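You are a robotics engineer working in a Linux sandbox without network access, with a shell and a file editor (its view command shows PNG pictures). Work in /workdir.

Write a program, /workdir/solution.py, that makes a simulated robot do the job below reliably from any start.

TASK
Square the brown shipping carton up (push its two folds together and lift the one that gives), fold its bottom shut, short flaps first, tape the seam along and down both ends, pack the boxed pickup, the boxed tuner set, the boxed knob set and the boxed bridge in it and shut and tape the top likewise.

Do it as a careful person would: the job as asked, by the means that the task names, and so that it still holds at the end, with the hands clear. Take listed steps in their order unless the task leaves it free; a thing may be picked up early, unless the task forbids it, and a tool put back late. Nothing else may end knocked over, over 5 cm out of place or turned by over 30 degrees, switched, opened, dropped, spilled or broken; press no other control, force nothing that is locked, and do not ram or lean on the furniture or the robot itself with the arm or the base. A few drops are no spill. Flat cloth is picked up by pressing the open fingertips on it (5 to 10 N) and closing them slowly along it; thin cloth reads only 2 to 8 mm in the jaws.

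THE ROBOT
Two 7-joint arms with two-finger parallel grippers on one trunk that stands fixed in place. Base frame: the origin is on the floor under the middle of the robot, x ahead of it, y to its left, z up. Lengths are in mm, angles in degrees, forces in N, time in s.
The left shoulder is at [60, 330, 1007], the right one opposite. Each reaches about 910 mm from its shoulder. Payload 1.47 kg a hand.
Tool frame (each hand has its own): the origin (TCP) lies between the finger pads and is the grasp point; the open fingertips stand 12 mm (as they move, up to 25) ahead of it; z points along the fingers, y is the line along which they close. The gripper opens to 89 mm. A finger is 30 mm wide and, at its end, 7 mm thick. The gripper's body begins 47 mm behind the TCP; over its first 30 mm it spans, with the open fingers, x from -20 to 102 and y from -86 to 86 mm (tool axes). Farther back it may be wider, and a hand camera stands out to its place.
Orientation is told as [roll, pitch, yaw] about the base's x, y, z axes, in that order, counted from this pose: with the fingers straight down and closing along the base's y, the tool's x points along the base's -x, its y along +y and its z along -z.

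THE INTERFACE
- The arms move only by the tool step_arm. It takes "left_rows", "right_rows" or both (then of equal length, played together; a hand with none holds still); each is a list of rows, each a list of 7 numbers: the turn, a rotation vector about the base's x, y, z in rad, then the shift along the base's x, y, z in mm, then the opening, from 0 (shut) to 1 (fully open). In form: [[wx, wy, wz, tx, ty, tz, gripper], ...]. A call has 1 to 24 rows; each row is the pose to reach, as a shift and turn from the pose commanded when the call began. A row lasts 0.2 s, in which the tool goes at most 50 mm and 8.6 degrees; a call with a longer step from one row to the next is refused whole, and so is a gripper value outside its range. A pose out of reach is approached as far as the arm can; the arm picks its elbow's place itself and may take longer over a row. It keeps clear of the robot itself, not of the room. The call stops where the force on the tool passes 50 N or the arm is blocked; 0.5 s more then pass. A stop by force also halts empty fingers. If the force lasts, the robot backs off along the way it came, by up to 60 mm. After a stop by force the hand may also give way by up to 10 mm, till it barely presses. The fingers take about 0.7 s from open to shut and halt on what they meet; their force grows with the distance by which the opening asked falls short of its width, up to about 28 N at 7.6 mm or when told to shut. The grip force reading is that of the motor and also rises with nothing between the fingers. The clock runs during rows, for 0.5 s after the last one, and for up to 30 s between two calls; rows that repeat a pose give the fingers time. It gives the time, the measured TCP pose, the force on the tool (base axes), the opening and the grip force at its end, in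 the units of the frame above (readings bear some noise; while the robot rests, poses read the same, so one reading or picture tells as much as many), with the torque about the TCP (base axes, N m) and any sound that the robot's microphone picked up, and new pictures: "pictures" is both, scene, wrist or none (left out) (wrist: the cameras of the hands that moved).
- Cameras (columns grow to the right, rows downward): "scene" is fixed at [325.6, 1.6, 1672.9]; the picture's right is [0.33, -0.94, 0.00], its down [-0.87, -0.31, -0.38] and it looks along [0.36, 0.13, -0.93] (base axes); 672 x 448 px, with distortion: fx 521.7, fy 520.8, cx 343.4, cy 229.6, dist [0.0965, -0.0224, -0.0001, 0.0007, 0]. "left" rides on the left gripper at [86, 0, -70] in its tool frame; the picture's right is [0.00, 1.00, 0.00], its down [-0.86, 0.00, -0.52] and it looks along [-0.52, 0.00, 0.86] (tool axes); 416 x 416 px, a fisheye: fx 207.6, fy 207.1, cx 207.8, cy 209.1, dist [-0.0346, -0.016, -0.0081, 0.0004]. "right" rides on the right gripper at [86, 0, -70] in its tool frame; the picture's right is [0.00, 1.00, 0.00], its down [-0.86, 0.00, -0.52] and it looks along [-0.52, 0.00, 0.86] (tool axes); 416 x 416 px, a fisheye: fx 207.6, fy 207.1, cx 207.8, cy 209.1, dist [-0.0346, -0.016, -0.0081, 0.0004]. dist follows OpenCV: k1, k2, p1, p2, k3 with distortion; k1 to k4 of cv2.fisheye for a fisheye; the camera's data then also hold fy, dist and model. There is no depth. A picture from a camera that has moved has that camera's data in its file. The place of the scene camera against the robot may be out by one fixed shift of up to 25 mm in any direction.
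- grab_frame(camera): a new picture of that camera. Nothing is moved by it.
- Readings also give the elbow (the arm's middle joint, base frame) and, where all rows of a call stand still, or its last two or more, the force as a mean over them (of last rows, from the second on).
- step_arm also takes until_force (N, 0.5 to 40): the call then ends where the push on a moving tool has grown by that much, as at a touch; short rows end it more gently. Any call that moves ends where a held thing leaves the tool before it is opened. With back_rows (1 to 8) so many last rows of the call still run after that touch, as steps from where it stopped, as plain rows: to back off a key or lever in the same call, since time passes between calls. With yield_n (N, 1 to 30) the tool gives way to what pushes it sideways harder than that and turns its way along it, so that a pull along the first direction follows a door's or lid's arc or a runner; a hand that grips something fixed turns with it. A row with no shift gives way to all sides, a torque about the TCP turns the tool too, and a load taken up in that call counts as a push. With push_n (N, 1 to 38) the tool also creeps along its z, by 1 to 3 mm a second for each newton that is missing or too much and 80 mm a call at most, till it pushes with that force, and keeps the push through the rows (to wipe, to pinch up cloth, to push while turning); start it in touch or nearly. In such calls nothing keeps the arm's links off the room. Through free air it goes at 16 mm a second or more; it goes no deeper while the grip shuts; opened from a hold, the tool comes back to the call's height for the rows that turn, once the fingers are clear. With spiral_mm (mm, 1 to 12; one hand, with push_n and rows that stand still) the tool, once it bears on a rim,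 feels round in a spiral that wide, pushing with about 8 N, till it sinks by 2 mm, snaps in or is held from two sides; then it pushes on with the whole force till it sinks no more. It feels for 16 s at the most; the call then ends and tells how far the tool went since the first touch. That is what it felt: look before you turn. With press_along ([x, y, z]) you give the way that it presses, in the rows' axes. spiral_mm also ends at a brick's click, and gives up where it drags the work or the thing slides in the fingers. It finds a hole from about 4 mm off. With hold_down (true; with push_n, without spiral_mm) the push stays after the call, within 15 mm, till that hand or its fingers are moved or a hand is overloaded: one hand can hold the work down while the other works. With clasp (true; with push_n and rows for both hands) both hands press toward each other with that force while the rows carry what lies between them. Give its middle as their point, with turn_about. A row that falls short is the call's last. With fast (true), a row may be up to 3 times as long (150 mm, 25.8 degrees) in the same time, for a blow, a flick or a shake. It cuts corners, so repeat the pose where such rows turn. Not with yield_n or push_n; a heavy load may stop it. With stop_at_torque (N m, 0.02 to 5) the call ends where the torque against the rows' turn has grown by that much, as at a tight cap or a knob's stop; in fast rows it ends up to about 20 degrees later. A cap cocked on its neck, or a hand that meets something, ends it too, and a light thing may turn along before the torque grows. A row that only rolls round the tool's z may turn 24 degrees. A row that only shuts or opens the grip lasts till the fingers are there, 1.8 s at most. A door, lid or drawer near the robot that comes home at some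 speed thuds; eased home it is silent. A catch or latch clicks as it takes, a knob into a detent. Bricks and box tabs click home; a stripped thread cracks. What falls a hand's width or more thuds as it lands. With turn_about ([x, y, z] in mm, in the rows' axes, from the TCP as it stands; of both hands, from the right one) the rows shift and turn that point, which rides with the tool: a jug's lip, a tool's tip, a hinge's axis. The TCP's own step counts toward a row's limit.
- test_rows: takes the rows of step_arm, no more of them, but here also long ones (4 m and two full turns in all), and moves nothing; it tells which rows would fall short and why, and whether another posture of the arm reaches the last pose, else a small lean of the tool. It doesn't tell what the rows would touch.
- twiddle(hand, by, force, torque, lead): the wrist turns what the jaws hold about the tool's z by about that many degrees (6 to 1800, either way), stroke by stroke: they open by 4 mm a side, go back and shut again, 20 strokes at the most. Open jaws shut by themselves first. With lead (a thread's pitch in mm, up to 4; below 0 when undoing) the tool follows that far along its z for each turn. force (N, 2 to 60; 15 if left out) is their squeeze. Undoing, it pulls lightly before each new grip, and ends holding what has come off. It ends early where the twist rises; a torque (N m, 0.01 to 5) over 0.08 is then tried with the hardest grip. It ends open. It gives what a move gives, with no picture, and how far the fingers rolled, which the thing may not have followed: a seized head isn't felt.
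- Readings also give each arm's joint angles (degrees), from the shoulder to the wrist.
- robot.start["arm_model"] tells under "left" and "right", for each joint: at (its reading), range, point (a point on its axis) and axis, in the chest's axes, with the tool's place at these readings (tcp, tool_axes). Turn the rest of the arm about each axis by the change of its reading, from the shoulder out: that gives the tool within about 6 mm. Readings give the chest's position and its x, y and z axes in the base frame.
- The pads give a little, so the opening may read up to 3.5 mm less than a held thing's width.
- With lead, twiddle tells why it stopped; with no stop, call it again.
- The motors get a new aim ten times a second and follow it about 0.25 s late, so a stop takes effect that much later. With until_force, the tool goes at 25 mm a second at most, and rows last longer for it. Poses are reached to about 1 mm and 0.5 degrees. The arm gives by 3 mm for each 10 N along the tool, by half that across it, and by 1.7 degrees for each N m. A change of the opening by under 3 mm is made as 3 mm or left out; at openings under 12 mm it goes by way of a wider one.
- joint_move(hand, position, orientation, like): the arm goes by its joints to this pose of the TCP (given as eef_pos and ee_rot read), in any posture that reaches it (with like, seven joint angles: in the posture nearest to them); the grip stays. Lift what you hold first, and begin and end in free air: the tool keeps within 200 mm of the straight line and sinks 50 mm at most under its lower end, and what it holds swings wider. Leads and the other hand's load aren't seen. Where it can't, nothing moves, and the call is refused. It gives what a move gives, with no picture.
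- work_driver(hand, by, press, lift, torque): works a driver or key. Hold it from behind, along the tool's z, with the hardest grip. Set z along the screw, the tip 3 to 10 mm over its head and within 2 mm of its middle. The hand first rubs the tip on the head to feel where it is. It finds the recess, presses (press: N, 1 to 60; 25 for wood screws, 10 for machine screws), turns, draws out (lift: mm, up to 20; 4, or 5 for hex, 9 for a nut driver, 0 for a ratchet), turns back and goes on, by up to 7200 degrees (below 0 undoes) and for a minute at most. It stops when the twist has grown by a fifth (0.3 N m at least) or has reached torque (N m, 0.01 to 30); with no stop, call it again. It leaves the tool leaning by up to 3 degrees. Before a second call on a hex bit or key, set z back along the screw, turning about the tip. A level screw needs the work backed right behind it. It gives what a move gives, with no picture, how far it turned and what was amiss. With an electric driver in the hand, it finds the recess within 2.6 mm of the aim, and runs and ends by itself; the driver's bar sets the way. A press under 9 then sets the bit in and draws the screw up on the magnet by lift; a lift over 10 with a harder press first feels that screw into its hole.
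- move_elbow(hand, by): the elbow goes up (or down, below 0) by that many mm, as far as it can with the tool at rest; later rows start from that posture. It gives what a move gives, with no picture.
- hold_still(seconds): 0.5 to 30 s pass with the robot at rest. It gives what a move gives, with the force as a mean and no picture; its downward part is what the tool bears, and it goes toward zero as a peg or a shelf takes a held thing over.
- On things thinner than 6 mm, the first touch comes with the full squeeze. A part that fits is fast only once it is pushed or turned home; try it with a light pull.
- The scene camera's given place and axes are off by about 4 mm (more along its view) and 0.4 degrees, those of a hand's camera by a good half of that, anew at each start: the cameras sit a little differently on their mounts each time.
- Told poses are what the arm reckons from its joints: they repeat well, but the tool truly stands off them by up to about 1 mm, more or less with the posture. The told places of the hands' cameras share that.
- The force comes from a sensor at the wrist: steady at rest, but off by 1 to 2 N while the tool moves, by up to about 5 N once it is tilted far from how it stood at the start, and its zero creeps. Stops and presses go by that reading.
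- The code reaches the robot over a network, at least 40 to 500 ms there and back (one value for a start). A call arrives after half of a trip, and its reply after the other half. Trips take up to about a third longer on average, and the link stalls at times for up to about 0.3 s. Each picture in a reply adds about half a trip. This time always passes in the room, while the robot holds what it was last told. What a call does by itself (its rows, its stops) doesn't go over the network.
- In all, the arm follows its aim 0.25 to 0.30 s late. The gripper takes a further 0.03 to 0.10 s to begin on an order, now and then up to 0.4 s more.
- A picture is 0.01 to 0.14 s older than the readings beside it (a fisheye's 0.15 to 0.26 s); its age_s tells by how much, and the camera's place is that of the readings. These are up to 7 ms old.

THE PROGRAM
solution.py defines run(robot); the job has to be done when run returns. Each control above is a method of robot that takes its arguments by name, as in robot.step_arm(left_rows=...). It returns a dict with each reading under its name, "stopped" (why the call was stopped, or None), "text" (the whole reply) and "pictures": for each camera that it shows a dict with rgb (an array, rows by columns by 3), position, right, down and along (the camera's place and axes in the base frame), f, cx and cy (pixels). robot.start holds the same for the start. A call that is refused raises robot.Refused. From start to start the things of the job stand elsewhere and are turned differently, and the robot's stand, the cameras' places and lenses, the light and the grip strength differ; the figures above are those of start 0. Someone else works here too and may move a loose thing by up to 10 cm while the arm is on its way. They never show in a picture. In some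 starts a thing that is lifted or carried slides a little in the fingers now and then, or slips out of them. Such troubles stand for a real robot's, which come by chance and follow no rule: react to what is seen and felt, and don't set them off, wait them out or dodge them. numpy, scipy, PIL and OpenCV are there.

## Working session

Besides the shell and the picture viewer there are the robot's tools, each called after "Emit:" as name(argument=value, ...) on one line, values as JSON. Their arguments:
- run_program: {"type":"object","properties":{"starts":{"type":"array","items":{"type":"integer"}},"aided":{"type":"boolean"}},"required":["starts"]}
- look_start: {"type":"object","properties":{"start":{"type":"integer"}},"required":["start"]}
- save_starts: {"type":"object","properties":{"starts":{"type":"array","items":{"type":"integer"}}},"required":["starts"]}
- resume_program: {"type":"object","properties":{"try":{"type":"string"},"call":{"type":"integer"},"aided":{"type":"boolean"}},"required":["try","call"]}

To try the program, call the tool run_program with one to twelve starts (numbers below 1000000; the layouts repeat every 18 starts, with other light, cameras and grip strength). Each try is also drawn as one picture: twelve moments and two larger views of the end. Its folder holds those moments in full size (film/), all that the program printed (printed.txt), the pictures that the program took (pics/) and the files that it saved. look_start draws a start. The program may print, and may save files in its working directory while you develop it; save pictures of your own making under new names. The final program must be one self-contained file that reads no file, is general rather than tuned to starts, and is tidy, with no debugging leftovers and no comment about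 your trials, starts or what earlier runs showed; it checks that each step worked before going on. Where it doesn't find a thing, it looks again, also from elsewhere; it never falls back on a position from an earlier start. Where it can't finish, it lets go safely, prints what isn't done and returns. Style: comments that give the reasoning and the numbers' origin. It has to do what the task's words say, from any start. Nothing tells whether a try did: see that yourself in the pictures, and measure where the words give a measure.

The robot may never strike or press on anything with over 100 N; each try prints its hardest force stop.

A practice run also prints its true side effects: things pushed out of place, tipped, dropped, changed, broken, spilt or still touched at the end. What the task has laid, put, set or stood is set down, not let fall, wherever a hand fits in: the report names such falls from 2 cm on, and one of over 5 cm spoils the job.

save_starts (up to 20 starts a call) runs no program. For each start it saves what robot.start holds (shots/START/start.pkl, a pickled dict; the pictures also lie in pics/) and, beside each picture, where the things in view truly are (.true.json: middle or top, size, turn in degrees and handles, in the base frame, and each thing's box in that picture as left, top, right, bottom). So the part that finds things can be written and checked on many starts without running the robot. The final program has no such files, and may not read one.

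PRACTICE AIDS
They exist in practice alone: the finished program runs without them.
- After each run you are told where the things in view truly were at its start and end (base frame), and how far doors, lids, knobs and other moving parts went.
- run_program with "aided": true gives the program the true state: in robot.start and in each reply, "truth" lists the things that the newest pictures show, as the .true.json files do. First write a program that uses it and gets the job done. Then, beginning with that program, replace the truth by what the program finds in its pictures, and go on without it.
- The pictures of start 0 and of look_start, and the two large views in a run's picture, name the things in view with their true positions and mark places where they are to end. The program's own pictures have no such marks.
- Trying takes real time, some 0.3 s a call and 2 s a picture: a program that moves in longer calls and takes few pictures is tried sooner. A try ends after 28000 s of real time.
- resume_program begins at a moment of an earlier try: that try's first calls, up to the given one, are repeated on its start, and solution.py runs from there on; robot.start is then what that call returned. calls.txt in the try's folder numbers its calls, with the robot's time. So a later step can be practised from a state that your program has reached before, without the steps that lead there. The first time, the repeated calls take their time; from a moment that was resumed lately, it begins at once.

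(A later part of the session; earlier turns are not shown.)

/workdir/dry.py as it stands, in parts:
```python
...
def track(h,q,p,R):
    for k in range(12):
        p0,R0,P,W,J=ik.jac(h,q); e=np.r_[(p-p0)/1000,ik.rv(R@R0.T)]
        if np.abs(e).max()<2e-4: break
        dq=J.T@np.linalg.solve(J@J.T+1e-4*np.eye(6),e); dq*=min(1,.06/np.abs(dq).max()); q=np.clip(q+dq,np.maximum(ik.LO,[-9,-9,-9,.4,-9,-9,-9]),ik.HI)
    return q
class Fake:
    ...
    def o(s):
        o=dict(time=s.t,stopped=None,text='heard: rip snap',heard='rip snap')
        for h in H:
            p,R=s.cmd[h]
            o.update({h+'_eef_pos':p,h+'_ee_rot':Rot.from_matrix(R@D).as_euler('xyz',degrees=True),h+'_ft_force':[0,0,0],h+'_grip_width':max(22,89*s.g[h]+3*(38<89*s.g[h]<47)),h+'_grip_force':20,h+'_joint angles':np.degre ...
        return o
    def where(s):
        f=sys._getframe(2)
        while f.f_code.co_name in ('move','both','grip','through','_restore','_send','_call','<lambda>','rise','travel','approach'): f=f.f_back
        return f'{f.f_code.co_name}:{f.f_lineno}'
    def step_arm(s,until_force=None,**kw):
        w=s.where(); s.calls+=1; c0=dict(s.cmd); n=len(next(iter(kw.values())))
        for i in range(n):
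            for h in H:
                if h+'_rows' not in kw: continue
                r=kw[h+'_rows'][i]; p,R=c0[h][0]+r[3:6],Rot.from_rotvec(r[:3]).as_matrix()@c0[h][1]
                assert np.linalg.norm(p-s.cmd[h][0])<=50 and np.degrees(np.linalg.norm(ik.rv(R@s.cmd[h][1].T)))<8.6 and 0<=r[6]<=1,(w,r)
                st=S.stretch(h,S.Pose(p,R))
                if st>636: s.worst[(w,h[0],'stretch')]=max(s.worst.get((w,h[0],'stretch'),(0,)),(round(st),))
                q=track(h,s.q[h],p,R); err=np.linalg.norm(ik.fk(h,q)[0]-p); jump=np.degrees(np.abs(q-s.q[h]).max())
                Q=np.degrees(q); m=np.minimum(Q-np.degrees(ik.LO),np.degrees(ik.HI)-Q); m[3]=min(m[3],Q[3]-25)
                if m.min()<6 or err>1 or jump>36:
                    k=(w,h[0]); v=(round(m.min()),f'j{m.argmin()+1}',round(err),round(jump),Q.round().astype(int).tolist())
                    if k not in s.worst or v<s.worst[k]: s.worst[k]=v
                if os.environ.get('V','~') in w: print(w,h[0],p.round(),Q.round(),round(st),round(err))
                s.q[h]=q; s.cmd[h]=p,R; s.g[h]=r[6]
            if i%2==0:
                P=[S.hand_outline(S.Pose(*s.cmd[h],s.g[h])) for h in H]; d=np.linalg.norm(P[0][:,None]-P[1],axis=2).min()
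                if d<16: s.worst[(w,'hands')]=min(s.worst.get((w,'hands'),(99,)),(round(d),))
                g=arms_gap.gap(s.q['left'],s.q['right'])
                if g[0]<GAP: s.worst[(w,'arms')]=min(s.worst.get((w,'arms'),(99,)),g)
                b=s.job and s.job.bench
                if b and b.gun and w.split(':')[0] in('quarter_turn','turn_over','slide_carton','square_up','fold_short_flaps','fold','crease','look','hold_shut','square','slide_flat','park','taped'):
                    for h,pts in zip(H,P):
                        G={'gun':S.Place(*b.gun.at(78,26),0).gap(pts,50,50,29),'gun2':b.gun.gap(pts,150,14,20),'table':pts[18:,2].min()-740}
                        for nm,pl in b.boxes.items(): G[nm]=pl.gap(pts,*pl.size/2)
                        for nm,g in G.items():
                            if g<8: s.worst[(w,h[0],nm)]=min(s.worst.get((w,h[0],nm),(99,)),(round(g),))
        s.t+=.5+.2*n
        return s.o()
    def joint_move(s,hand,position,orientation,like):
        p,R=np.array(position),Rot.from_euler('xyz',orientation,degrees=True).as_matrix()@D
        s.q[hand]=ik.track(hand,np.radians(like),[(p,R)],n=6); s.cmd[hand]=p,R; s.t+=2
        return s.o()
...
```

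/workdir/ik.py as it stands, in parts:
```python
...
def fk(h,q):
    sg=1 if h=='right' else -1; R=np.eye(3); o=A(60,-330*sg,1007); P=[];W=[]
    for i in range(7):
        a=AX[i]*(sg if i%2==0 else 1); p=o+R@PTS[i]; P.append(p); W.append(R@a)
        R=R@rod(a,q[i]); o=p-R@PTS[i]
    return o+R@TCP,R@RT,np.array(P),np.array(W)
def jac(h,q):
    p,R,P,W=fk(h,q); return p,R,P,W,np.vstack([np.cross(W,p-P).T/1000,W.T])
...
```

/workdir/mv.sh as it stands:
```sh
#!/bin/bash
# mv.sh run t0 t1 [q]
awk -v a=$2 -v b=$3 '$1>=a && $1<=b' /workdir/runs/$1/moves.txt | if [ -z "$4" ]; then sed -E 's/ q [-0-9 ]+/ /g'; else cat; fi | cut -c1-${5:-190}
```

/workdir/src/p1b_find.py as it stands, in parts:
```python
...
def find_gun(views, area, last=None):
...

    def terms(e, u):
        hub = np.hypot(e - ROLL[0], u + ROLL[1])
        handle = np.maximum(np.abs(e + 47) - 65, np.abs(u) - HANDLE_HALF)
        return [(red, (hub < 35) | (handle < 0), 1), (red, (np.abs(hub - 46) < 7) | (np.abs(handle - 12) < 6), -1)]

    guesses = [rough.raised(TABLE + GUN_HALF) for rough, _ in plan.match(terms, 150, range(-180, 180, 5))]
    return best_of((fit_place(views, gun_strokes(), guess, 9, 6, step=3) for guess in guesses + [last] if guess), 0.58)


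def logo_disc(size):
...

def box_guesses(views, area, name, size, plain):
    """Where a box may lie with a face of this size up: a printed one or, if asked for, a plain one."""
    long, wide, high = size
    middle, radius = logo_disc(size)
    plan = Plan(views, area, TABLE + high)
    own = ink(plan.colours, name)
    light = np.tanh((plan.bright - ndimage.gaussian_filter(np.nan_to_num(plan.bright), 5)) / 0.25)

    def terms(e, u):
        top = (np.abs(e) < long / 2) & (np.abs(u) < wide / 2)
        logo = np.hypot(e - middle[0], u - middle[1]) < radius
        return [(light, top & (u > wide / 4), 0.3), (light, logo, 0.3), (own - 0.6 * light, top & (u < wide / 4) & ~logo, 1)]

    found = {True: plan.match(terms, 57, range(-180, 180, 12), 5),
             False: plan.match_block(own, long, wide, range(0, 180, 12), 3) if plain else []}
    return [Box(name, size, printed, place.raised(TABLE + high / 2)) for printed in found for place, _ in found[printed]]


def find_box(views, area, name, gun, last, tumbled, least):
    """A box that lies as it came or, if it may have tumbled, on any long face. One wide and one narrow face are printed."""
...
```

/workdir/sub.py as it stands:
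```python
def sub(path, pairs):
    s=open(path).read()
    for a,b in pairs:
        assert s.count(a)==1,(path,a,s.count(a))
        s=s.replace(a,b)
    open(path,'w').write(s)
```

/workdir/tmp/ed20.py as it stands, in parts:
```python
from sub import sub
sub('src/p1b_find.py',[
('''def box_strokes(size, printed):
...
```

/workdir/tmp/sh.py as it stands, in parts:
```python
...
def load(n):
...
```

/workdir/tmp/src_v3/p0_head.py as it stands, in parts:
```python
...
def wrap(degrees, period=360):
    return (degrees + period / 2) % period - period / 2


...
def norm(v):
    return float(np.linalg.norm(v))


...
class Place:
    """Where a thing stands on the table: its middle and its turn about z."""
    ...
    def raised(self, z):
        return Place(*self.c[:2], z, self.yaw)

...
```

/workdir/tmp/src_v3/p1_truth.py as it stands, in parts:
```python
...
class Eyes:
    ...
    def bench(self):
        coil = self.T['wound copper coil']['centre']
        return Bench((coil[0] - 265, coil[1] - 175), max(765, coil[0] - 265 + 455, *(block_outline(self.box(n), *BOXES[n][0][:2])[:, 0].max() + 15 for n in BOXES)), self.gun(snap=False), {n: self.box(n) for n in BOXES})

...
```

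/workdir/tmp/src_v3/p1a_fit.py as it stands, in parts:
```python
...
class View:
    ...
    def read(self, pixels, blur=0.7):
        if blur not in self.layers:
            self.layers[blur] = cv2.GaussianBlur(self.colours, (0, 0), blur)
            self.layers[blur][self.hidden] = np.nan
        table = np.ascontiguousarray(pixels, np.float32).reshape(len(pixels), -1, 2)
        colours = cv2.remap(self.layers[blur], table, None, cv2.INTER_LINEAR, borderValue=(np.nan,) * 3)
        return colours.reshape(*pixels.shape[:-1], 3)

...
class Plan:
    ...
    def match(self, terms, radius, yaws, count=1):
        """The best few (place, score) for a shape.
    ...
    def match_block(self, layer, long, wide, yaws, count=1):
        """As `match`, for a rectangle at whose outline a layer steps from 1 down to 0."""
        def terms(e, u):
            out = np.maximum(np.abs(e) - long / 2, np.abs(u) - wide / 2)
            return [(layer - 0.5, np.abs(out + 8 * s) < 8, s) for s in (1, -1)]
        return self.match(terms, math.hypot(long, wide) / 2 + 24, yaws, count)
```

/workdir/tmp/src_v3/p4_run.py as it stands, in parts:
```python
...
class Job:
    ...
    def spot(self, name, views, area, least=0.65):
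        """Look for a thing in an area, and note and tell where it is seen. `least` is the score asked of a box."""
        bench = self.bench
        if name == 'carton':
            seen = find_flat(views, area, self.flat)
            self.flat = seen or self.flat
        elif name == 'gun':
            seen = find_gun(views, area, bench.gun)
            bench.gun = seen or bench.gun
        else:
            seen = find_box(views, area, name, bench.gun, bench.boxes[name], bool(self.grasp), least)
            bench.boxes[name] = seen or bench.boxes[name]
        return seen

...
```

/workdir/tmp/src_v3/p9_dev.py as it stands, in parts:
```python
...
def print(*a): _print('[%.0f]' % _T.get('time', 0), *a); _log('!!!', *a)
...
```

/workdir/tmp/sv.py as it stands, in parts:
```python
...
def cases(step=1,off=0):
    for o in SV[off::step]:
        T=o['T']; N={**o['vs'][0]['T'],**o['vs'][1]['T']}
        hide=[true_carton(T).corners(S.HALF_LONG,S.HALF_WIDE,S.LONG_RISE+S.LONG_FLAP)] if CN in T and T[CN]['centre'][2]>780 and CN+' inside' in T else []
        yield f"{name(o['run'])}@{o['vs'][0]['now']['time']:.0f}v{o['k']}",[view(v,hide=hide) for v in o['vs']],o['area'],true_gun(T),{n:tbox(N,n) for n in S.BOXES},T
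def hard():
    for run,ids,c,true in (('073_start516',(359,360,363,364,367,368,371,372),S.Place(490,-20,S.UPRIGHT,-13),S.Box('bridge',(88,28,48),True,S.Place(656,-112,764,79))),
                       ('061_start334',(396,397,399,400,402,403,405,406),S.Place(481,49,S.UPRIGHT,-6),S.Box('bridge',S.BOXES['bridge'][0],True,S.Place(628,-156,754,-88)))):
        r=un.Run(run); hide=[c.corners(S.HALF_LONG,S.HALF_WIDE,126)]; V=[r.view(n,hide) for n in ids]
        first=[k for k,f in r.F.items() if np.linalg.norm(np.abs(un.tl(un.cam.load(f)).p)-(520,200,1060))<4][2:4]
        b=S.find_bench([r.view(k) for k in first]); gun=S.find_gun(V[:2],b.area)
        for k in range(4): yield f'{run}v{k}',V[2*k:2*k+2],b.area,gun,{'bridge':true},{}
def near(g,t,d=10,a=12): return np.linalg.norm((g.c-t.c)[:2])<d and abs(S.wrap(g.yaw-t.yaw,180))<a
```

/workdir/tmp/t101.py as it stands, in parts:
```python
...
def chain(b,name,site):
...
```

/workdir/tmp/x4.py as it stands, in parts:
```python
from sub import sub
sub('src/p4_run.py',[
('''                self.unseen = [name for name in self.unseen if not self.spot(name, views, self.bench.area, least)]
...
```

```bash
cd /workdir && cat > tmp/ed21.py <<'E'
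from sub import sub
sub('src/p1b_find.py',[
('''def box_guesses(views, area, name, size, plain):
    """Where a box may lie with a face of this size up: a printed one or, if asked for, a plain one."""
''','''def box_guesses(views, area, name, size, tumbled):
    """Where a box may lie with a face of this size up, going by its print; if it may have tumbled, also by
    its ink alone and by its outline alone, which is all that glare leaves."""
'''),
('''    def terms(e, u):
        top = (np.abs(e) < long / 2) & (np.abs(u) < wide / 2)
        logo = np.hypot(e - middle[0], u - middle[1]) < radius
        return [(light, top & (u > wide / 4), 0.3), (light, logo, 0.3), (own - 0.6 * light, top & (u < wide / 4) & ~logo, 1)]

    found = {True: plan.match(terms, 57, range(-180, 180, 12), 5),
             False: plan.match_block(own, long, wide, range(0, 180, 12), 3) if plain else []}
    return [Box(name, size, printed, place.raised(TABLE + high / 2)) for printed in found for place, _ in found[printed]]
''','''    change = np.linalg.norm(np.concatenate(np.gradient(plan.colours * (2, 3, 5), axis=(0, 1)), axis=2), axis=2)
    edges = change / (change + 0.3) - 0.3

    def by_print(e, u):
        top = (np.abs(e) < long / 2) & (np.abs(u) < wide / 2)
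        logo = np.hypot(e - middle[0], u - middle[1]) < radius
        return [(light, top & (u > wide / 4), 0.3), (light, logo, 0.3), (own - 0.6 * light, top & (u < wide / 4) & ~logo, 1)]

    def by_outline(e, u):
        out = np.maximum(np.abs(e) - long / 2, np.abs(u) - wide / 2)
        return [(edges, np.abs(out) < 2.5, 1), (edges, np.abs(out - 14) < 6, -1)]

    guesses = [(place, 0, True) for place, _ in plan.match(by_print, 57, range(-180, 180, 12), 5)]
    if tumbled:
        guesses += [(place, 0, False) for place, _ in plan.match_block(own, long, wide, range(0, 180, 12), 3)]
        guesses += [(place, *face) for place, _ in plan.match(by_outline, 78, range(0, 180, 12), 4)
                    for face in ((0, True), (180, True), (0, False))]
    return [Box(name, size, printed, Place(*place.c[:2], TABLE + high / 2, wrap(place.yaw + turned)))
            for place, turned, printed in guesses]
'''),
('''    light = np.tanh((plan.bright - ndimage.gaussian_filter(np.nan_to_num(plan.bright), 5)) / 0.25)

''','''    light = np.tanh((plan.bright - ndimage.gaussian_filter(np.nan_to_num(plan.bright), 5)) / 0.25)
'''),
])
sub('src/p4_run.py',[
('''        else:
            seen = find_box(views, area, name,''','''        else:
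            # The dark floor beyond the table's edges would pass for the black box.
            area = np.maximum(area[0], np.add(bench.area[0], 25)), area[1]
            seen = find_box(views, area, name,'''),
])
E
./py tmp/ed21.py && cat > tmp/t120.py <<'E'
"""true and best false scores, old and new finder, as in a survey"""
from sv import *
import itertools, types
O=types.ModuleType('O'); exec(''.join(open('tmp/src_v3/%s.py'%f).read() for f in ('p0_head','p1a_fit','p1b_find','p2_plan')),O.__dict__)
S.best_of=O.best_of=lambda f,l:list(f)
k=int(sys.argv[1]); R=[]
for nm,ws,area,gun,B,T in itertools.chain(hard() if k==0 else (),cases(4,k)):
    for n,t in B.items():
        if not t: continue
        row=[nm,n]
        for M,ar,tum in ((O,area,False),(S,(np.add(area[0],25),area[1]),False),(O,area,True),(S,(np.add(area[0],25),area[1]),True)):
            F=M.find_box(ws,ar,n,gun,None,tum,0)
            ok=lambda f:near(f[0],t,7,6) and f[0].size[1]==t.size[1]
            a=max([f for f in F if ok(f)],key=lambda f:f[1],default=(None,0)); b=max([f for f in F if not ok(f)],key=lambda f:f[1],default=(None,0))
            row.append((float(a[1]),float(b[1]),b[0] and (b[0].c[:2]-t.c[:2]).round().tolist(),b[0] and (int(b[0].size[1]),b[0].printed),a[0] and err(a[0],t,180).tolist(),
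                        b[0] and [m for m in S.BOXES if 'boxed '+m in T and np.linalg.norm((b[0].c-T['boxed '+m]['centre'])[:2])<40]))
        R.append(row)
pickle.dump(R,open('tmp/t120_%d.pkl'%k,'wb'))
E
(timeout 2400 ./py tmp/t120.py 0 & timeout 2400 ./py tmp/t120.py 2; wait)
```

```text
Still running in the background as job /tmp/bash_jobs.1000/7fad5c5b5c12 (pid 18876).Traceback (most recent call last):
  File "/workdir/tmp/t120.py", line 7, in <module>
    for nm,ws,area,gun,B,T in itertools.chain(hard() if k==0 else (),cases(4,k)):
                              ~~~~~~~~~~~~~~~^^^^^^^^^^^^^^^^^^^^^^^^^^^^^^^^^^^
  File "/workdir/tmp/sv.py", line 25, in hard
    b=S.find_bench([r.view(k) for k in first]); gun=S.find_gun(V[:2],b.area)
  File "S", line 1158, in find_bench
  File "S", line 642, in find_leaflet
AttributeError: 'list' object has no attribute 'at'
```

```bash
cd /workdir && sed -i 's/^S.best_of=O.best_of=/H=list(hard()); S.best_of=O.best_of=/; s/hard() if k==0/H if k==0/' tmp/t120.py && (nohup timeout 2400 ./py tmp/t120.py 0 > tmp/t120_0.log 2>&1 &) ; cat runs/073_start513/printed.txt; grep -n "!!!" runs/068_start408/dev.txt | head -20; cat arms_gap.py
```

```text
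Trying to pack the knob set: the knob set left the right hand.
Trying to pack the knob set: the knob set left the right hand.
Trying to tape the top: the gun has slid in the jaws.
Letting go: the right hand fell short of its pose.
Letting go: the right hand fell short of its pose.
32:!!! Trying to tape the bottom: the gun has slid in the jaws.
34:!!! Letting go: the right hand fell short of its pose.
35:!!! Letting go: the right hand fell short of its pose.
47:!!! Trying to tape the bottom: the gun has slid in the jaws.
48:!!! Letting go: the gun left the right hand.
67:!!! Trying to tape the bottom: the right hand fell short of its pose.
68:!!! Letting go: the right hand fell short of its pose.
69:!!! Letting go: the right hand fell short of its pose.
70:!!! Letting go: the right hand fell short of its pose.
88:!!! Trying to put the gun back: not to be seen: gun.
102:!!! Trying to put the gun back: not to be seen: gun.
115:!!! Trying to put the gun back: not to be seen: gun.
128:!!! Trying to put the gun back: not to be seen: gun.
141:!!! Trying to put the gun back: not to be seen: gun.
154:!!! Trying to put the gun back: not to be seen: gun.
167:!!! Trying to put the gun back: not to be seen: gun.
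180:!!! Trying to put the gun back: not to be seen: gun.
193:!!! Stopped: eight tries to put the gun back failed. Not done: put the gun back; turn the carton over; pack the pickup; pack the tuner set; pack the knob set; pack the bridge; fold the short top flaps; fold the long top flaps; tape the top; put the gun back.
import numpy as np, ik
def skel(h,q):
    p,R,P,W=ik.fk(h,q); fl=p-150*R[:,2]
    segs={'upper':(P[1],P[3],55),'fore':(P[3],P[4],50),'wrist':(P[4],P[6],48),'wrist2':(P[6]-97*R[:,2]-40*R[:,2],P[6],46),'hand':(P[6],p-60*R[:,2],42),'cam':(p+R@(92,0,-65),p+R@(92,0,-95),20)}
    return [(k,np.linspace(a,b,12),r) for k,(a,b,r) in segs.items()]
def gap(ql,qr):
    return min((round(float(np.linalg.norm(a[:,None]-b,axis=2).min()-r-s)),k,m) for k,a,r in skel('left',ql) for m,b,s in skel('right',qr))
if __name__=='__main__':
    import glob,re
    print('fail',gap(np.radians([29,38,-5,74,1,61,18]),np.radians([26,6,30,110,-31,56,78])))
    for f in sorted(glob.glob('runs/04[01]*/moves.txt')):
        Q={}; w=[]
        for l in open(f):
            for h,q in re.findall(r'\|([lr]) [^|]* q ((?:-?\d+ ){7})',l): Q[h]=np.radians(list(map(float,q.split())))
            if len(Q)==2: w.append((gap(Q['l'],Q['r']),l.split()[1]))
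        seen=set(); o=[]
        for g,n in sorted(w):
            n=n.split(':')[0]
            if n not in seen and g[0]<45: seen.add(n); o.append((n,*g))
        print(f[5:-10],o[:4])
```

```bash
cd /workdir && grep -H -i "gun" runs/0[5-7]*/printed.txt | grep -v "not to be seen\|Stopped" | sed 's/runs\///; s/\/printed.txt//' | cut -c1-130; sed -n 26,70p runs/068_start408/dev.txt | grep -v "spot box\|flap_angle" | cut -c1-170
```

```text
050_start10:[183] the gun has slid in the jaws
050_start10:[282] the gun has slid in the jaws
050_start10:[384] the gun has slid in the jaws
050_start11:[196] the gun has slid in the jaws
050_start11:[296] the gun has slid in the jaws
050_start11:[397] the gun has slid in the jaws
050_start2:[230] the gun has slid in the jaws
050_start2:[332] the gun has slid in the jaws
050_start2:[438] the gun has slid in the jaws
050_start9:[166] the gun has slid in the jaws
050_start9:[361] the gun has slid in the jaws
053_start41:[572] Trying to tape the top: the gun has slid in the jaws.
068_start401:[180] Trying to tape the bottom: the gun has slid in the jaws.
068_start408:[182] Trying to tape the bottom: the gun has slid in the jaws.
068_start408:[239] Trying to tape the bottom: the gun has slid in the jaws.
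068_start408:[239] Letting go: the gun left the right hand.
073_start513:Trying to tape the top: the gun has slid in the jaws.
== tape the bottom 150.6
154 _ach.tape.look.see carton  ((491, -19) turned -13, [88, 48]) [0.37, 0.28] err -3.3 -1.5 -1.3 z866 tilt90 backB=51 frontB=43 frontT=2 leftB=88 leftW=88 rightB=88 t1.2
160 _ach.tape.see carton  ((489, -16) turned -12, [90, 90]) [0.35] err -5.7 +0.6 -0.2 z866 tilt90 backB=90 frontB=90 frontT=2 leftB=90 leftW=88 rightB=90 t0.6
165 _ach.tape.fetch_gun.approach.spot gun  (558, -397) turned 1 [0.77, 0.77] err +0.4 -0.1 +0.3 t0.3
167 _ach.tape.fetch_gun.approach.spot gun  (557, -397) turned 1 [0.76, 0.76] err -0.7 +0.2 +0.3 t0.3
182   seat [ 0.8 -1.   4.5] [0.62] true [1.  0.  9.2] 0.7 y-17.9 roller err [-0.7 -1.   6.7]
!!! Trying to tape the bottom: the gun has slid in the jaws.
188   seat [1.5 0.  7.5] [0.68] true [1.4 0.  8.1] 0.4 y-17.1 roller err [-0.   0.   2.2]
!!! Letting go: the right hand fell short of its pose.
!!! Letting go: the right hand fell short of its pose.
204 _ach.survey.spot gun  (554, -399) turned 1 [0.72, 0.71] err -1.7 -1.0 +0.1 t0.4
208 _ach.taped.look.see carton  ((473, 5) turned -20, [88, 48]) [0.41, 0.4, 0.31] err -5.3 -0.6 -1.1 z866 tilt90 backB=53 frontB=53 frontT=2 leftB=89 leftW=88 rightB=89 t
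211 _ach.tape.look.see carton  ((474, 5) turned -19, [88, 48]) [0.41, 0.31] err -4.0 +0.1 -0.3 z866 tilt90 backB=53 frontB=53 frontT=2 leftB=89 leftW=88 rightB=89 t1.3
218 _ach.tape.see carton  ((472, 7) turned -20, [90, 90]) [0.34] err -7.0 +1.4 -0.9 z866 tilt90 backB=90 frontB=90 frontT=2 leftB=90 leftW=88 rightB=90 t0.6
223 _ach.tape.fetch_gun.approach.spot gun  (556, -398) turned 1 [0.77, 0.77] err +0.2 -0.6 +0.1 t0.3
225 _ach.tape.fetch_gun.approach.spot gun  (556, -398) turned 1 [0.78, 0.78] err +0.6 -0.6 +0.3 t0.4
239   seat [-6.3 -1.5  0.2] [0.49] true [-1.9  0.  28.6] -4.6 y-17.4 roller err [-7.1 -1.5 21.3]
!!! Trying to tape the bottom: the gun has slid in the jaws.
!!! Letting go: the gun left the right hand.
254 _ach.survey.spot gun  (703, -278) turned -75 [0.7, 0.16] err +91.9 +233.9 +81.8 t0.4
260 _ach.taped.look.see carton  ((466, 18) turned -23, [88, 48]) [0.41, 0.41, 0.32] err -4.2 -0.9 +0.3 z866 tilt90 backB=53 frontB=53 frontT=2 leftB=89 leftW=88 rightB=89
286 _ach.tape.ready_gun.survey.spot gun  (478, -405) turned 5 [0.71, 0.11] err -2.3 -0.0 -0.2 t0.5
292 _ach.tape.look.see carton  ((467, 17) turned -23, [88, 48]) [0.41, 0.31] err -2.6 -1.4 +0.4 z866 tilt90 backB=53 frontB=53 frontT=2 leftB=89 leftW=88 rightB=89 t1.4
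300 _ach.tape.see carton  ((466, 21) turned -24, [90, 90]) [0.35] err -4.2 +1.7 -1.2 z866 tilt90 backB=90 frontB=90 frontT=2 leftB=90 leftW=88 rightB=90 t0.6
306 _ach.tape.fetch_gun.approach.spot gun  (481, -405) turned 5 [0.77, 0.77] err +0.7 -0.3 +0.0 t0.4
308 _ach.tape.fetch_gun.approach.spot gun  (481, -404) turned 5 [0.77, 0.77] err +0.3 +0.1 -0.2 t0.4
322   seat [ 0.1 -0.8  2.5] [0.77] true [-0.  -0.   1.5] 1.8 y-17.1 roller err [ 0.2 -0.8 -1.1]
324   seat [-0.2 -1.   2.9] [0.76] true [-0.4  0.   1.3] 1.4 y-18.2 roller err [ 0.2 -1.   0.7]
335   seat [ 0.5 -1.8  2.9] [0.74] true [0.6 0.  1.9] 1.5 y-18.1 roller err [-0.  -1.8 -0.3]
!!! Trying to tape the bottom: the right hand fell short of its pose.
!!! Letting go: the right hand fell short of its pose.
!!! Letting go: the right hand fell short of its pose.
!!! Letting go: the right hand fell short of its pose.
```

```bash
cd /workdir && ./mv.sh 068_start408 168 204 q 150; echo; ./mv.sh 068_start408 335 375 q 150 | grep "|r"; echo;  ./mv.sh 068_start401 168 198 q 150
```

```text
168.1 fetch_gun:1964 |r 556 -397 821 F 0.1 0.3 0.0 w49/0 q -9 18 2 120 -1 42 -8  
170.7 grasp:1462 |r 556 -396 771 F -0.5 -0.3 -0.2 w49/0 q -9 24 1 121 -1 35 -8  
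171.9 grasp:1464 |r 556 -397 771 F -0.8 -0.1 0.8 w22/23 q -9 24 1 121 -1 35 -8  
177.3 take:1479 |r 549 -425 890 F 0.5 -0.7 -3.1 w22/23 q -50 51 20 84 45 104 -23  
178.7 take:1479 |r 543 -409 944 F 0.5 -0.9 -3.1 w22/22 q -51 46 20 89 53 108 -5  
181.9 tape:1545 |r 669 -77 979 F 0.1 -0.7 -3.6 w22/23 q -22 38 31 101 88 66 48  
183.4 lift_off:1496 |r 686 -82 980 F 0.4 -0.8 -3.4 w22/23 q -21 41 30 96 87 66 50  
185.4 lift_off:1502 |r 586 -196 987 F 0.4 -0.5 -3.4 w22/23 q -36 21 27 120 83 78 27  
187.6 put_back:1485 |r 540 -412 943 F 0.5 -0.5 -2.8 w22/23 q -51 42 18 94 54 105 -6  
193.2 put_back:1487 |r 553 -405 785 F 0.6 -0.1 -1.1 w22/24 q -19 22 7 121 12 38 -23  
194.3 put_back:1487 |r 555 -398 783 F -1.4 -1.2 8.3 w22/23 q -10 21 2 123 -1 34 -8  
196.1 release:1473 |r 553 -398 784 F -0.5 0.0 0.0 w49/0 q -10 21 2 124 -0 33 -9  
197.5 let_go:1768 |l 428 7 950 F 1.1 -1.2 3.3 w89/1 q 39 -10 3 144 77 16 88 |r 553 -398 802 F -0.2 -0.1 -0.3 w49/0 q -10 18 2 123 -1 37 -8  
198.9 let_go:1768 |l 420 24 966 F 0.6 -0.1 -0.3 w89/0 q 37 -16 3 147 70 19 94 |r 552 -398 827 F -0.2 -0.2 -0.1 w49/0 q -10 16 2 123 -1 40 -8  
200.8 rise:1778 |l 420 24 1032 F 0.7 0.0 -0.7 w88/0 q 30 -23 6 144 53 27 111 |r 551 -398 1031 F -0.2 0.0 -0.4 w49/0 q -9 2 2 104 0 72 -9  

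335.2 tape:1558 |r 448 26 1109 F 0.8 -1.0 4.9 w22/22 q 13 -19 18 143 130 50 16 rip, rip 
336.3 feel:1538 |r 449 26 1109 F 0.8 -0.9 3.5 w22/23 q 15 -19 15 143 130 49 16  
343.7 tape:1567 |r 276 103 1075 F 0.9 -0.5 3.2 w22/23 q 22 -35 41 154 169 38 -18 rip, rip, rip, rip 
349.2 feel:1538 |r 276 102 1076 F 0.5 -0.7 1.2 w22/23 q 22 -35 41 154 169 38 -17  
352.8 tape:1575 |r 233 123 1050 F 0.5 -0.6 -3.3 w22/23 q 5 -57 70 154 175 39 0  
353.8 tape:1580 |r 239 121 1052 F -2.8 0.8 -0.3 w22/23 q 5 -56 69 155 174 40 1  
354.6 feel:1538 |r 241 120 1053 F -4.1 2.0 0.4 w22/22 q 4 -56 68 155 174 41 1  
356.0 tape:1580 |r 242 119 1030 F -2.4 1.3 -3.0 w22/23 q -2 -71 79 156 176 44 17 rip 
356.8 feel:1538 |r 244 119 1030 F -4.1 1.7 -2.7 w22/23 q -2 -71 79 156 175 45 18  
358.2 tape:1580 |r 244 119 1009 F -2.2 1.4 -2.9 w22/23 q -3 -115 97 158 175 48 65 rip 
359.1 feel:1538 |r 245 119 1009 F -4.3 1.8 -2.6 w22/22 q -3 -115 97 158 175 48 65  
360.6 tape:1584 |r 278 104 1034 F -3.4 1.9 -3.8 w23/23 q -12 -105 88 160 173 58 67 snap 
361.9 lift_off:1496 |r 264 109 1034 F 0.6 -0.7 -3.0 w22/23 q -8 -99 87 159 171 52 61  
366.3 lift_off:1502 |r 330 -80 1013 F 0.6 -0.4 -3.3 w22/23 q 20 -46 0 178 124 57 -7  
367.1 lift_off:1496 |r 329 -80 1013 F 0.5 -0.4 -3.6 w22/23 q 20 -46 0 178 124 57 -7  
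369.5 lift_off:1502 |r 329 -80 1013 F 0.4 -0.2 -3.1 w22/23 q 22 -46 -1 178 124 57 -8  
370.4 lift_off:1496 |r 329 -79 1014 F 0.4 -0.4 -3.2 w22/23 q 22 -46 -1 178 124 56 -8  
372.6 lift_off:1502 |r 328 -80 1013 F 0.7 -0.5 -3.4 w22/23 q 22 -47 -0 178 125 56 -7  
373.4 lift_off:1496 |r 328 -80 1014 F 0.4 -0.3 -3.4 w22/23 q 22 -47 -0 178 125 56 -7  

169.2 grasp:1464 |r 616 -441 771 F 0.4 -0.3 0.4 w22/28 q -17 34 6 105 -5 42 -5  
174.9 take:1479 |r 604 -460 917 F -1.6 1.9 -4.9 w22/28 q -53 63 29 66 45 105 -3  
176.2 take:1479 |r 601 -453 945 F -1.6 1.6 -4.7 w22/28 q -55 59 29 71 49 106 5  
180.0 tape:1545 |r 732 -95 980 F -1.4 1.9 -4.9 w22/28 q -22 54 36 78 72 66 60  
182.2 lift_off:1496 |r 750 -98 980 F -1.2 2.0 -4.8 w22/28 q -20 57 35 72 70 67 63  
185.2 lift_off:1502 |r 660 -219 990 F -1.3 1.9 -4.8 w22/28 q -39 39 34 97 69 76 37  
188.0 put_back:1485 |r 598 -457 947 F -1.6 1.5 -4.6 w22/28 q -55 57 29 72 48 105 6  
194.3 put_back:1487 |r 610 -449 783 F -0.7 -0.6 -4.0 w22/28 q -25 32 11 106 3 43 -18  
195.5 put_back:1487 |r 610 -442 778 F -0.5 -0.3 -3.9 w22/28 q -18 31 7 108 -5 39 -9  
197.8 release:1473 |r 608 -441 777 F -0.2 0.0 0.5 w48/0 q -18 31 7 108 -5 39 -9  
```

```bash
cd /workdir; ls -la tmp/t120_*; ps aux | grep t120 | head; cat > tmp/t121.py <<'E'
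import pickle,glob,numpy as np
R=sum((pickle.load(open(f,'rb')) for f in glob.glob('tmp/t120_*.pkl')),[])
print(len(R))
for k,nm in enumerate(('old','new','old tumbled','new tumbled')):
    A=[r[2+k] for r in R]
    hit=[a for a in A if a[0]>max(.65,a[1])]; E=np.array([a[4] for a in hit])
    print(nm,'hit',len(hit),'wrong',sum(a[1]>max(.65,a[0]) for a in A),'wrong>.6',sum(a[1]>max(.6,a[0]) for a in A),'median true',round(np.median([a[0] for a in A]),3),'err rms',np.sqrt((E**2).mean(axis=0)).round(2))
for r in R:
    for k in (1,3):
        a=r[2+k]
        if a[1]>max(.6,a[0]): print(r[0],r[1],k,round(a[0],2),round(a[1],2),a[2],a[3],a[5],'| old',round(r[1+k][0],2),round(r[1+k][1],2))
E
```

```text
-rw-r--r-- 1 agent agent     0 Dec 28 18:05 tmp/t120_0.log
-rw-r--r-- 1 agent agent 90381 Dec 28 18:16 tmp/t120_2.pkl
agent    18909  0.0  0.0   7696  3260 ?        S    18:05   0:00 timeout 2400 ./py tmp/t120.py 0
agent    18913  0.0  0.1   5260  4124 ?        S    18:05   0:00 /bin/bash ./py tmp/t120.py 0
agent    19189  0.0  0.0   4320  2660 ?        S    18:16   0:00 grep t120
```

```bash
cd /workdir && ./py tmp/t121.py
```

```text
274
old hit 246 wrong 1 wrong>.6 2 median true 0.738 err rms [1.88 2.01 1.38]
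new hit 241 wrong 3 wrong>.6 3 median true 0.74 err rms [1.77 1.94 1.37]
old tumbled hit 245 wrong 7 wrong>.6 7 median true 0.738 err rms [1.88 2.   1.38]
new tumbled hit 247 wrong 8 wrong>.6 8 median true 0.741 err rms [1.81 1.92 1.36]
051/6@82v2 knob set 3 0.0 0.68 [-4.0, 9.0] (30, False) ['knob set'] | old 0.0 0.68
051/6@114v2 knob set 3 0.0 0.71 [-4.0, 10.0] (30, False) ['knob set'] | old 0.0 0.7
051/6@138v2 knob set 3 0.0 0.71 [-3.0, 6.0] (30, False) ['knob set'] | old 0.0 0.71
051/6@162v2 knob set 3 0.0 0.7 [-3.0, 6.0] (30, False) ['knob set'] | old 0.0 0.7
051/6@189v2 knob set 3 0.0 0.69 [-3.0, 7.0] (30, False) ['knob set'] | old 0.0 0.7
051/6@216v2 knob set 3 0.0 0.7 [-3.0, 9.0] (30, False) ['knob set'] | old 0.69 0.7
068/400@380v1 tuner set 1 0.0 0.67 [-1.0, 3.0] (50, True) ['tuner set'] | old 0.73 0.41
068/408@462v3 knob set 1 0.0 0.72 [-7.0, 0.0] (45, True) ['knob set'] | old 0.72 0.6
068/408@462v3 knob set 3 0.0 0.72 [-7.0, 0.0] (45, True) ['knob set'] | old 0.72 0.62
068/408@462v3 bridge 1 0.0 0.76 [-7.0, -3.0] (48, True) ['bridge'] | old 0.76 0.56
068/408@462v3 bridge 3 0.0 0.76 [-7.0, -3.0] (48, True) ['bridge'] | old 0.76 0.56
```

```bash
cd /workdir && sleep 420; cat >> tmp/t121.py <<'E'
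print()
for r in R:
    h=[a[0]>max(.65,a[1]) for a in r[2:]]
    if h[0]!=h[1] or h[2]!=h[3]: print(r[0],r[1],*['%.2f/%.2f'%a[:2] for a in r[2:]])
E
ls tmp/t120_*; ./py tmp/t121.py | grep -v "051/6"
```

```text
tmp/t120_0.log
tmp/t120_2.pkl
274
old hit 246 wrong 1 wrong>.6 2 median true 0.738 err rms [1.88 2.01 1.38]
new hit 241 wrong 3 wrong>.6 3 median true 0.74 err rms [1.77 1.94 1.37]
old tumbled hit 245 wrong 7 wrong>.6 7 median true 0.738 err rms [1.88 2.   1.38]
new tumbled hit 247 wrong 8 wrong>.6 8 median true 0.741 err rms [1.81 1.92 1.36]
068/400@380v1 tuner set 1 0.0 0.67 [-1.0, 3.0] (50, True) ['tuner set'] | old 0.73 0.41
068/408@462v3 knob set 1 0.0 0.72 [-7.0, 0.0] (45, True) ['knob set'] | old 0.72 0.6
068/408@462v3 knob set 3 0.0 0.72 [-7.0, 0.0] (45, True) ['knob set'] | old 0.72 0.62
068/408@462v3 bridge 1 0.0 0.76 [-7.0, -3.0] (48, True) ['bridge'] | old 0.76 0.56
068/408@462v3 bridge 3 0.0 0.76 [-7.0, -3.0] (48, True) ['bridge'] | old 0.76 0.56

055/126@15v0 bridge 0.69/0.56 0.00/0.57 0.69/0.56 0.00/0.57
059/127@15v0 bridge 0.00/0.54 0.00/0.39 0.00/0.54 0.68/0.52
059/130@505v0 bridge 0.00/0.49 0.00/0.48 0.00/0.49 0.67/0.58
066/334@22v1 knob set 0.67/0.57 0.65/0.57 0.67/0.57 0.71/0.57
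067/125@588v0 bridge 0.00/0.59 0.00/0.43 0.00/0.59 0.73/0.44
067/131@574v3 knob set 0.00/0.55 0.00/0.54 0.65/0.60 0.65/0.61
068/400@380v1 tuner set 0.73/0.41 0.00/0.67 0.73/0.41 0.75/0.67
068/408@462v3 knob set 0.72/0.60 0.00/0.72 0.72/0.62 0.00/0.72
068/408@462v3 bridge 0.76/0.56 0.00/0.76 0.76/0.56 0.00/0.76
068/410@12v0 knob set 0.00/0.80 0.80/0.56 0.61/0.80 0.80/0.67
```

```bash
cd /workdir; ls tmp/t120_*; cat tmp/t120_0.log; ./py tmp/t121.py | grep -v "051/6\|068/408"; sed -n '/^def box_guesses/,/^def hand_strokes/p' src/p1b_find.py
```

```text
tmp/t120_0.log
tmp/t120_0.pkl
tmp/t120_2.pkl
554
old hit 493 wrong 4 wrong>.6 6 median true 0.737 err rms [1.74 1.91 1.29]
new hit 488 wrong 6 wrong>.6 7 median true 0.739 err rms [1.64 1.87 1.27]
old tumbled hit 492 wrong 10 wrong>.6 10 median true 0.737 err rms [1.74 1.9  1.29]
new tumbled hit 496 wrong 13 wrong>.6 17 median true 0.74 err rms [1.67 1.86 1.25]
051/8@27v2 knob set 1 0.0 0.68 [-1.0, 0.0] (45, True) ['knob set'] | old 0.0 0.67
051/8@27v2 knob set 3 0.0 0.68 [-1.0, 0.0] (45, True) ['knob set'] | old 0.0 0.67
062/334@44v1 bridge 3 0.65 0.66 [-4.0, -5.0] (48, True) ['bridge'] | old 0.65 0.54
066/334@46v1 bridge 3 0.65 0.66 [-5.0, -4.0] (48, True) ['bridge'] | old 0.65 0.59
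068/403@14v0 tuner set 1 0.0 0.75 [-3.0, 2.0] (50, True) ['tuner set'] | old 0.0 0.76
068/403@14v0 tuner set 3 0.0 0.75 [-3.0, 2.0] (50, True) ['tuner set'] | old 0.0 0.76
069/413@14v0 knob set 1 0.0 0.65 [-2.0, 2.0] (45, True) ['knob set'] | old 0.0 0.63
069/413@14v0 knob set 3 0.65 0.65 [-2.0, 2.0] (45, True) ['knob set'] | old 0.65 0.63
071/431@34v0 knob set 1 0.0 0.7 [-3.0, 5.0] (45, True) ['knob set'] | old 0.68 0.58
071/431@34v0 knob set 3 0.65 0.7 [-3.0, 5.0] (45, True) ['knob set'] | old 0.68 0.61
068/400@380v1 tuner set 1 0.0 0.67 [-1.0, 3.0] (50, True) ['tuner set'] | old 0.73 0.41

073_start516v2 bridge 0.00/0.49 0.00/0.50 0.00/0.54 0.68/0.55
059/127@40v0 bridge 0.00/0.54 0.00/0.42 0.00/0.54 0.68/0.49
059/130@512v0 bridge 0.00/0.46 0.71/0.49 0.00/0.46 0.71/0.49
062/334@44v1 bridge 0.65/0.50 0.65/0.60 0.65/0.54 0.65/0.66
066/334@46v1 bridge 0.65/0.59 0.65/0.50 0.65/0.59 0.65/0.66
067/125@599v0 bridge 0.00/0.58 0.00/0.43 0.00/0.58 0.74/0.44
071/431@34v0 knob set 0.68/0.58 0.00/0.70 0.68/0.61 0.65/0.70
072/448@15v0 knob set 0.00/0.67 0.75/0.63 0.67/0.67 0.75/0.68
055/126@15v0 bridge 0.69/0.56 0.00/0.57 0.69/0.56 0.00/0.57
059/127@15v0 bridge 0.00/0.54 0.00/0.39 0.00/0.54 0.68/0.52
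059/130@505v0 bridge 0.00/0.49 0.00/0.48 0.00/0.49 0.67/0.58
066/334@22v1 knob set 0.67/0.57 0.65/0.57 0.67/0.57 0.71/0.57
067/125@588v0 bridge 0.00/0.59 0.00/0.43 0.00/0.59 0.73/0.44
067/131@574v3 knob set 0.00/0.55 0.00/0.54 0.65/0.60 0.65/0.61
068/400@380v1 tuner set 0.73/0.41 0.00/0.67 0.73/0.41 0.75/0.67
068/410@12v0 knob set 0.00/0.80 0.80/0.56 0.61/0.80 0.80/0.67
def box_guesses(views, area, name, size, tumbled):
    """Where a box may lie with a face of this size up, going by its print; if it may have tumbled, also by
    its ink alone and by its outline alone, which is all that glare leaves."""
    long, wide, high = size
    middle, radius = logo_disc(size)
    plan = Plan(views, area, TABLE + high)
    own = ink(plan.colours, name)
    light = np.tanh((plan.bright - ndimage.gaussian_filter(np.nan_to_num(plan.bright), 5)) / 0.25)
    change = np.linalg.norm(np.concatenate(np.gradient(plan.colours * (2, 3, 5), axis=(0, 1)), axis=2), axis=2)
    edges = change / (change + 0.3) - 0.3

    def by_print(e, u):
        top = (np.abs(e) < long / 2) & (np.abs(u) < wide / 2)
        logo = np.hypot(e - middle[0], u - middle[1]) < radius
        return [(light, top & (u > wide / 4), 0.3), (light, logo, 0.3), (own - 0.6 * light, top & (u < wide / 4) & ~logo, 1)]

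    def by_outline(e, u):
        out = np.maximum(np.abs(e) - long / 2, np.abs(u) - wide / 2)
        return [(edges, np.abs(out) < 2.5, 1), (edges, np.abs(out - 14) < 6, -1)]

    guesses = [(place, 0, True) for place, _ in plan.match(by_print, 57, range(-180, 180, 12), 5)]
    if tumbled:
        guesses += [(place, 0, False) for place, _ in plan.match_block(own, long, wide, range(0, 180, 12), 3)]
        guesses += [(place, *face) for place, _ in plan.match(by_outline, 78, range(0, 180, 12), 4)
                    for face in ((0, True), (180, True), (0, False))]
    return [Box(name, size, printed, Place(*place.c[:2], TABLE + high / 2, wrap(place.yaw + turned)))
            for place, turned, printed in guesses]


def find_box(views, area, name, gun, last, tumbled, least):
    """A box that lies as it came or, if it may have tumbled, on any long face. One wide and one narrow face are printed."""
    long, wide, high = BOXES[name][0]
    guesses = [guess for size in ((long, wide, high), (long, high, wide))[:1 + tumbled]
               for guess in box_guesses(views, area, name, size, tumbled)]
    # The gun's red handle and round hub look much like a box's print.
    taken = [*gun_outline(gun), gun.at(ROLL[0], -ROLL[1])] if gun else []
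    guesses = [guess for guess in guesses if all(norm(guess.c - point) > 33 for point in taken)]
    return best_of((fit_box(views, guess, 10, 12) for guess in guesses + [last] if guess), least)


def hand_strokes():
```

```bash
cd /workdir && cat > tmp/ed22.py <<'E'
from sub import sub
sub('src/p1b_find.py',[
('''    """Where a box may lie with a face of this size up, going by its print; if it may have tumbled, also by
    its ink alone and by its outline alone, which is all that glare leaves."""
''','''    """Where a box may lie with a face of this size up: by its print, and by its outline, which is all that glare leaves."""
'''),
('''    guesses = [(place, 0, True) for place, _ in plan.match(by_print, 57, range(-180, 180, 12), 5)]
    if tumbled:
        guesses += [(place, 0, False) for place, _ in plan.match_block(own, long, wide, range(0, 180, 12), 3)]
        guesses += [(place, *face) for place, _ in plan.match(by_outline, 78, range(0, 180, 12), 4)
                    for face in ((0, True), (180, True), (0, False))]
''','''    outlines = plan.match(by_outline, 78, range(0, 180, 12), 4)
    guesses = [(place, 0, True) for place, _ in plan.match(by_print, 57, range(-180, 180, 12), 5) + outlines]
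    guesses += [(place, 180, True) for place, _ in outlines]
    if tumbled:     # a plain face may be up
        guesses += [(place, 0, False) for place, _ in plan.match_block(own, long, wide, range(0, 180, 12), 3) + outlines]
'''),
])
sub('dry.py',[
('''    def joint_move(s,''','''    def move_elbow(s,hand,by):
        q=s.q[hand]; z0=ik.fk(hand,q)[2][3][2]
        for k in range(150):
            p,R,P,W,J=ik.jac(hand,q); n=np.linalg.svd(J)[2][-1]
            g=ik.fk(hand,q+1e-3*n)[2][3][2]-P[3][2]
            if abs(g)<2e-3 or P[3][2]-z0>=by: break
            q=track(hand,q+0.02*np.sign(g)*n,*s.cmd[hand])
        if os.environ.get('E'): print('    elbow',hand,np.degrees(s.q[hand]).round(),np.degrees(q).round())
        s.q[hand]=q; s.t+=2
        return s.o()
    def joint_move(s,'''),
('''                if os.environ.get('V','~') in w:''','''                if Q[5]<10: k=(w.split(':')[0],h[0],'bend'); s.worst[k]=min(s.worst.get(k,(99,)),(round(Q[5]),round(Q[2]),round(Q[4])))
                if os.environ.get('V','~') in w:'''),
])
E
./py tmp/ed22.py && (time ./py dry.py 0 1 2 3 4 5 6 7 8 > tmp/dryA.txt & ./py dry.py 9 10 11 12 13 14 15 16 17 > tmp/dryB.txt; wait); cat tmp/dryA.txt tmp/dryB.txt | grep "####\|bend\|Stopped\|Trying" | tr '\n' ' ' | sed 's/####/\n/g; s/  */ /g'
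```

```text
 start 0 Trying to square the carton up: the folds slipped out of the fingers. 
 start 1 Trying to square the carton up: the folds slipped out of the fingers. 
 start 2 Trying to square the carton up: the folds slipped out of the fingers. ! hold_shut l bend -6 22 97 ! tape l bend -2 11 114 
 start 3 Trying to square the carton up: the folds slipped out of the fingers. 
 start 4 Trying to square the carton up: the folds slipped out of the fingers. 
 start 5 Trying to square the carton up: the folds slipped out of the fingers. ! hold_shut l bend 8 8 80 ! tape l bend 10 6 72 ! fold_short_flaps l bend 8 24 -57 ! look l bend 10 19 -50 
 start 6 Trying to square the carton up: the folds slipped out of the fingers. ! fold_short_flaps l bend -8 86 -38 ! fold l bend -18 87 -38 ! look r bend 5 -46 99 
 start 7 Trying to square the carton up: the folds slipped out of the fingers. 
 start 8 Trying to square the carton up: the folds slipped out of the fingers. 
 start 9 Trying to square the carton up: the folds slipped out of the fingers. 
 start 10 Trying to square the carton up: the folds slipped out of the fingers. 
 start 11 Trying to square the carton up: the folds slipped out of the fingers. ! fold_short_flaps l bend -11 91 -25 ! fold l bend -18 93 -25 ! look l bend 7 11 -27 
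 start 12 Trying to square the carton up: the folds slipped out of the fingers. ! fold_short_flaps l bend -10 93 -13 ! fold l bend -17 93 -14 ! look l bend 8 17 -12 
 start 13 Trying to square the carton up: the folds slipped out of the fingers. 
 start 14 Trying to square the carton up: the folds slipped out of the fingers. 
 start 16 Trying to square the carton up: the folds slipped out of the fingers. ! hold_shut l bend 8 3 85 ! fold_short_flaps l bend 7 27 -52 ! fold l bend -3 106 -78 ! look l bend 9 22 -46 ! tape l bend 10 3 104 
 start 17 Trying to square the carton up: the folds slipped out of the fingers. 
real	1m14.472s
user	1m13.746s
sys	0m0.114s
```

```bash
cd /workdir && cat > tmp/ed23.py <<'E'
from sub import sub
sub('dry.py',[
('''        s.t+=.5+.2*n
        return s.o()''','''        s.t+=.5+.2*n; o=s.o()
        if w.startswith('square_up'): o['left_ft_force']=[0,40,0]; o['right_ft_force']=[0,-40,0]
        return o'''),
("f.f_code.co_name in ('move','both','grip','through','_restore','_send','_call','<lambda>','rise','travel','approach')","f.f_code.co_name in ('move','both','grip','through','_restore','_send','_call','<lambda>','approach')"),
])
E
./py tmp/ed23.py; cat > tmp/dryall.sh <<'E'
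#!/bin/bash
cd /workdir; ./py dry.py 0 1 2 3 4 5 6 7 8 > tmp/dryA.txt 2>&1 & ./py dry.py 9 10 11 12 13 14 15 16 17 > tmp/dryB.txt 2>&1; wait
cat tmp/dryA.txt tmp/dryB.txt | grep "####\|bend\|Stopped\|Trying\|Error" | tr '\n' ' ' | sed 's/####/\n/g; s/  */ /g; s/ bend//g; s/fold_short_flaps/fsf/g'; echo
E
chmod +x tmp/dryall.sh; tmp/dryall.sh
```

```text
 start 0 
 start 1 
 start 2 ! hold_shut l -6 24 97 ! tape l -2 12 114 
 start 3 ! square_up r 6 35 94 
 start 4 
 start 5 ! fold l -8 102 -50 ! hold_shut l 7 19 79 ! tape l 9 6 104 ! fsf l 1 103 -49 ! travel l 8 25 -42 
 start 6 ! fsf l -8 86 -40 ! fold l -18 87 -40 
 start 7 
 start 8 
 start 9 
 start 10 
 start 11 ! fsf l -11 91 -25 ! fold l -18 92 -26 ! travel l 7 11 -27 
 start 12 ! fsf l -10 89 -30 ! fold l -18 90 -31 ! travel l 10 8 -31 
 start 13 
 start 14 ! square_up r 5 71 87 ! quarter_turn r 7 76 104 
 start 16 ! square_up l 7 44 97 ! quarter_turn l 8 44 103 ! fold l 4 91 -38 ! hold_shut l 7 20 75 ! tape l 9 19 71 ! fsf l 9 21 -59 
 start 17 
```

```bash
cd /workdir && grep -n "|r [^|]* q -\?[0-9]* -\?[0-9]* -\?[0-9]* -\?[0-9]* -\?[0-9]* \(-[0-9]*\|[0-9]\) " runs/055_start132/moves.txt | cut -c1-60; L=$(grep -n "|r [^|]* q -\?[0-9]* -\?[0-9]* -\?[0-9]* -\?[0-9]* -\?[0-9]* \(-[0-9]*\|[0-9]\) " runs/055_start132/moves.txt | head -1 | cut -d: -f1); sed -n "$((L-7)),$((L+4))p" runs/055_start132/moves.txt | sed 's/F [-0-9. ]*w[0-9/]* //g' | cut -c1-170
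```

```text
113:275.9 rise:1744 |l 502 116 960 F -0.4 0.4 0.0 w62/0 q 48
114:278.5 travel:1750 |l 500 88 1008 F -0.5 0.3 0.1 w89/0 q 
259.7 quarter_turn:1168 |l 468 99 854 q 47 2 -23 145 103 29 -3 |r 429 -103 847 q 60 -3 -39 156 132 40 -21  
261.2 quarter_turn:1170 |l 472 122 854 q 44 1 -25 146 98 32 -3 |r 423 -130 847 q 57 -6 -41 159 127 40 -21  
264.4 turn_over:1254 |l 482 108 855 q 26 51 -25 76 47 115 92 |r 434 -117 854 q 37 34 -38 112 60 100 93  
266.0 quarter_turn:1162 |l 480 95 854 q 27 51 -24 76 48 114 93 |r 438 -106 853 q 38 34 -37 111 61 99 94  
271.4 quarter_turn:1166 |l 495 92 831 q 48 11 -26 139 105 33 -5 |r 458 -112 826 q 80 9 -61 152 132 46 -15  
272.8 quarter_turn:1168 |l 495 91 818 q 51 13 -30 138 107 36 -7 |r 459 -112 812 q 81 15 -61 152 134 52 -14  
274.3 quarter_turn:1170 |l 502 116 817 q 48 13 -31 139 104 38 -7 |r 452 -136 812 q 78 12 -63 155 129 53 -16  
275.9 rise:1744 |l 502 116 960 q 48 -11 -29 141 68 28 28 |r 452 -136 959 q 82 -39 -55 150 108 -1 -5  
278.5 travel:1750 |l 500 88 1008 q 42 2 -23 111 28 67 85 |r 458 -107 1008 q 142 -54 -78 98 133 -70 -13  
284.2 park:1975 |r 373 -222 1022 q 13 -36 -5 143 18 66 105  
288.0 fetch:1991 |l 735 92 1000 q 29 41 -17 59 13 67 -6  
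289.3 approach:1806 |l 735 92 890 q 30 44 -15 73 14 50 -7  
```

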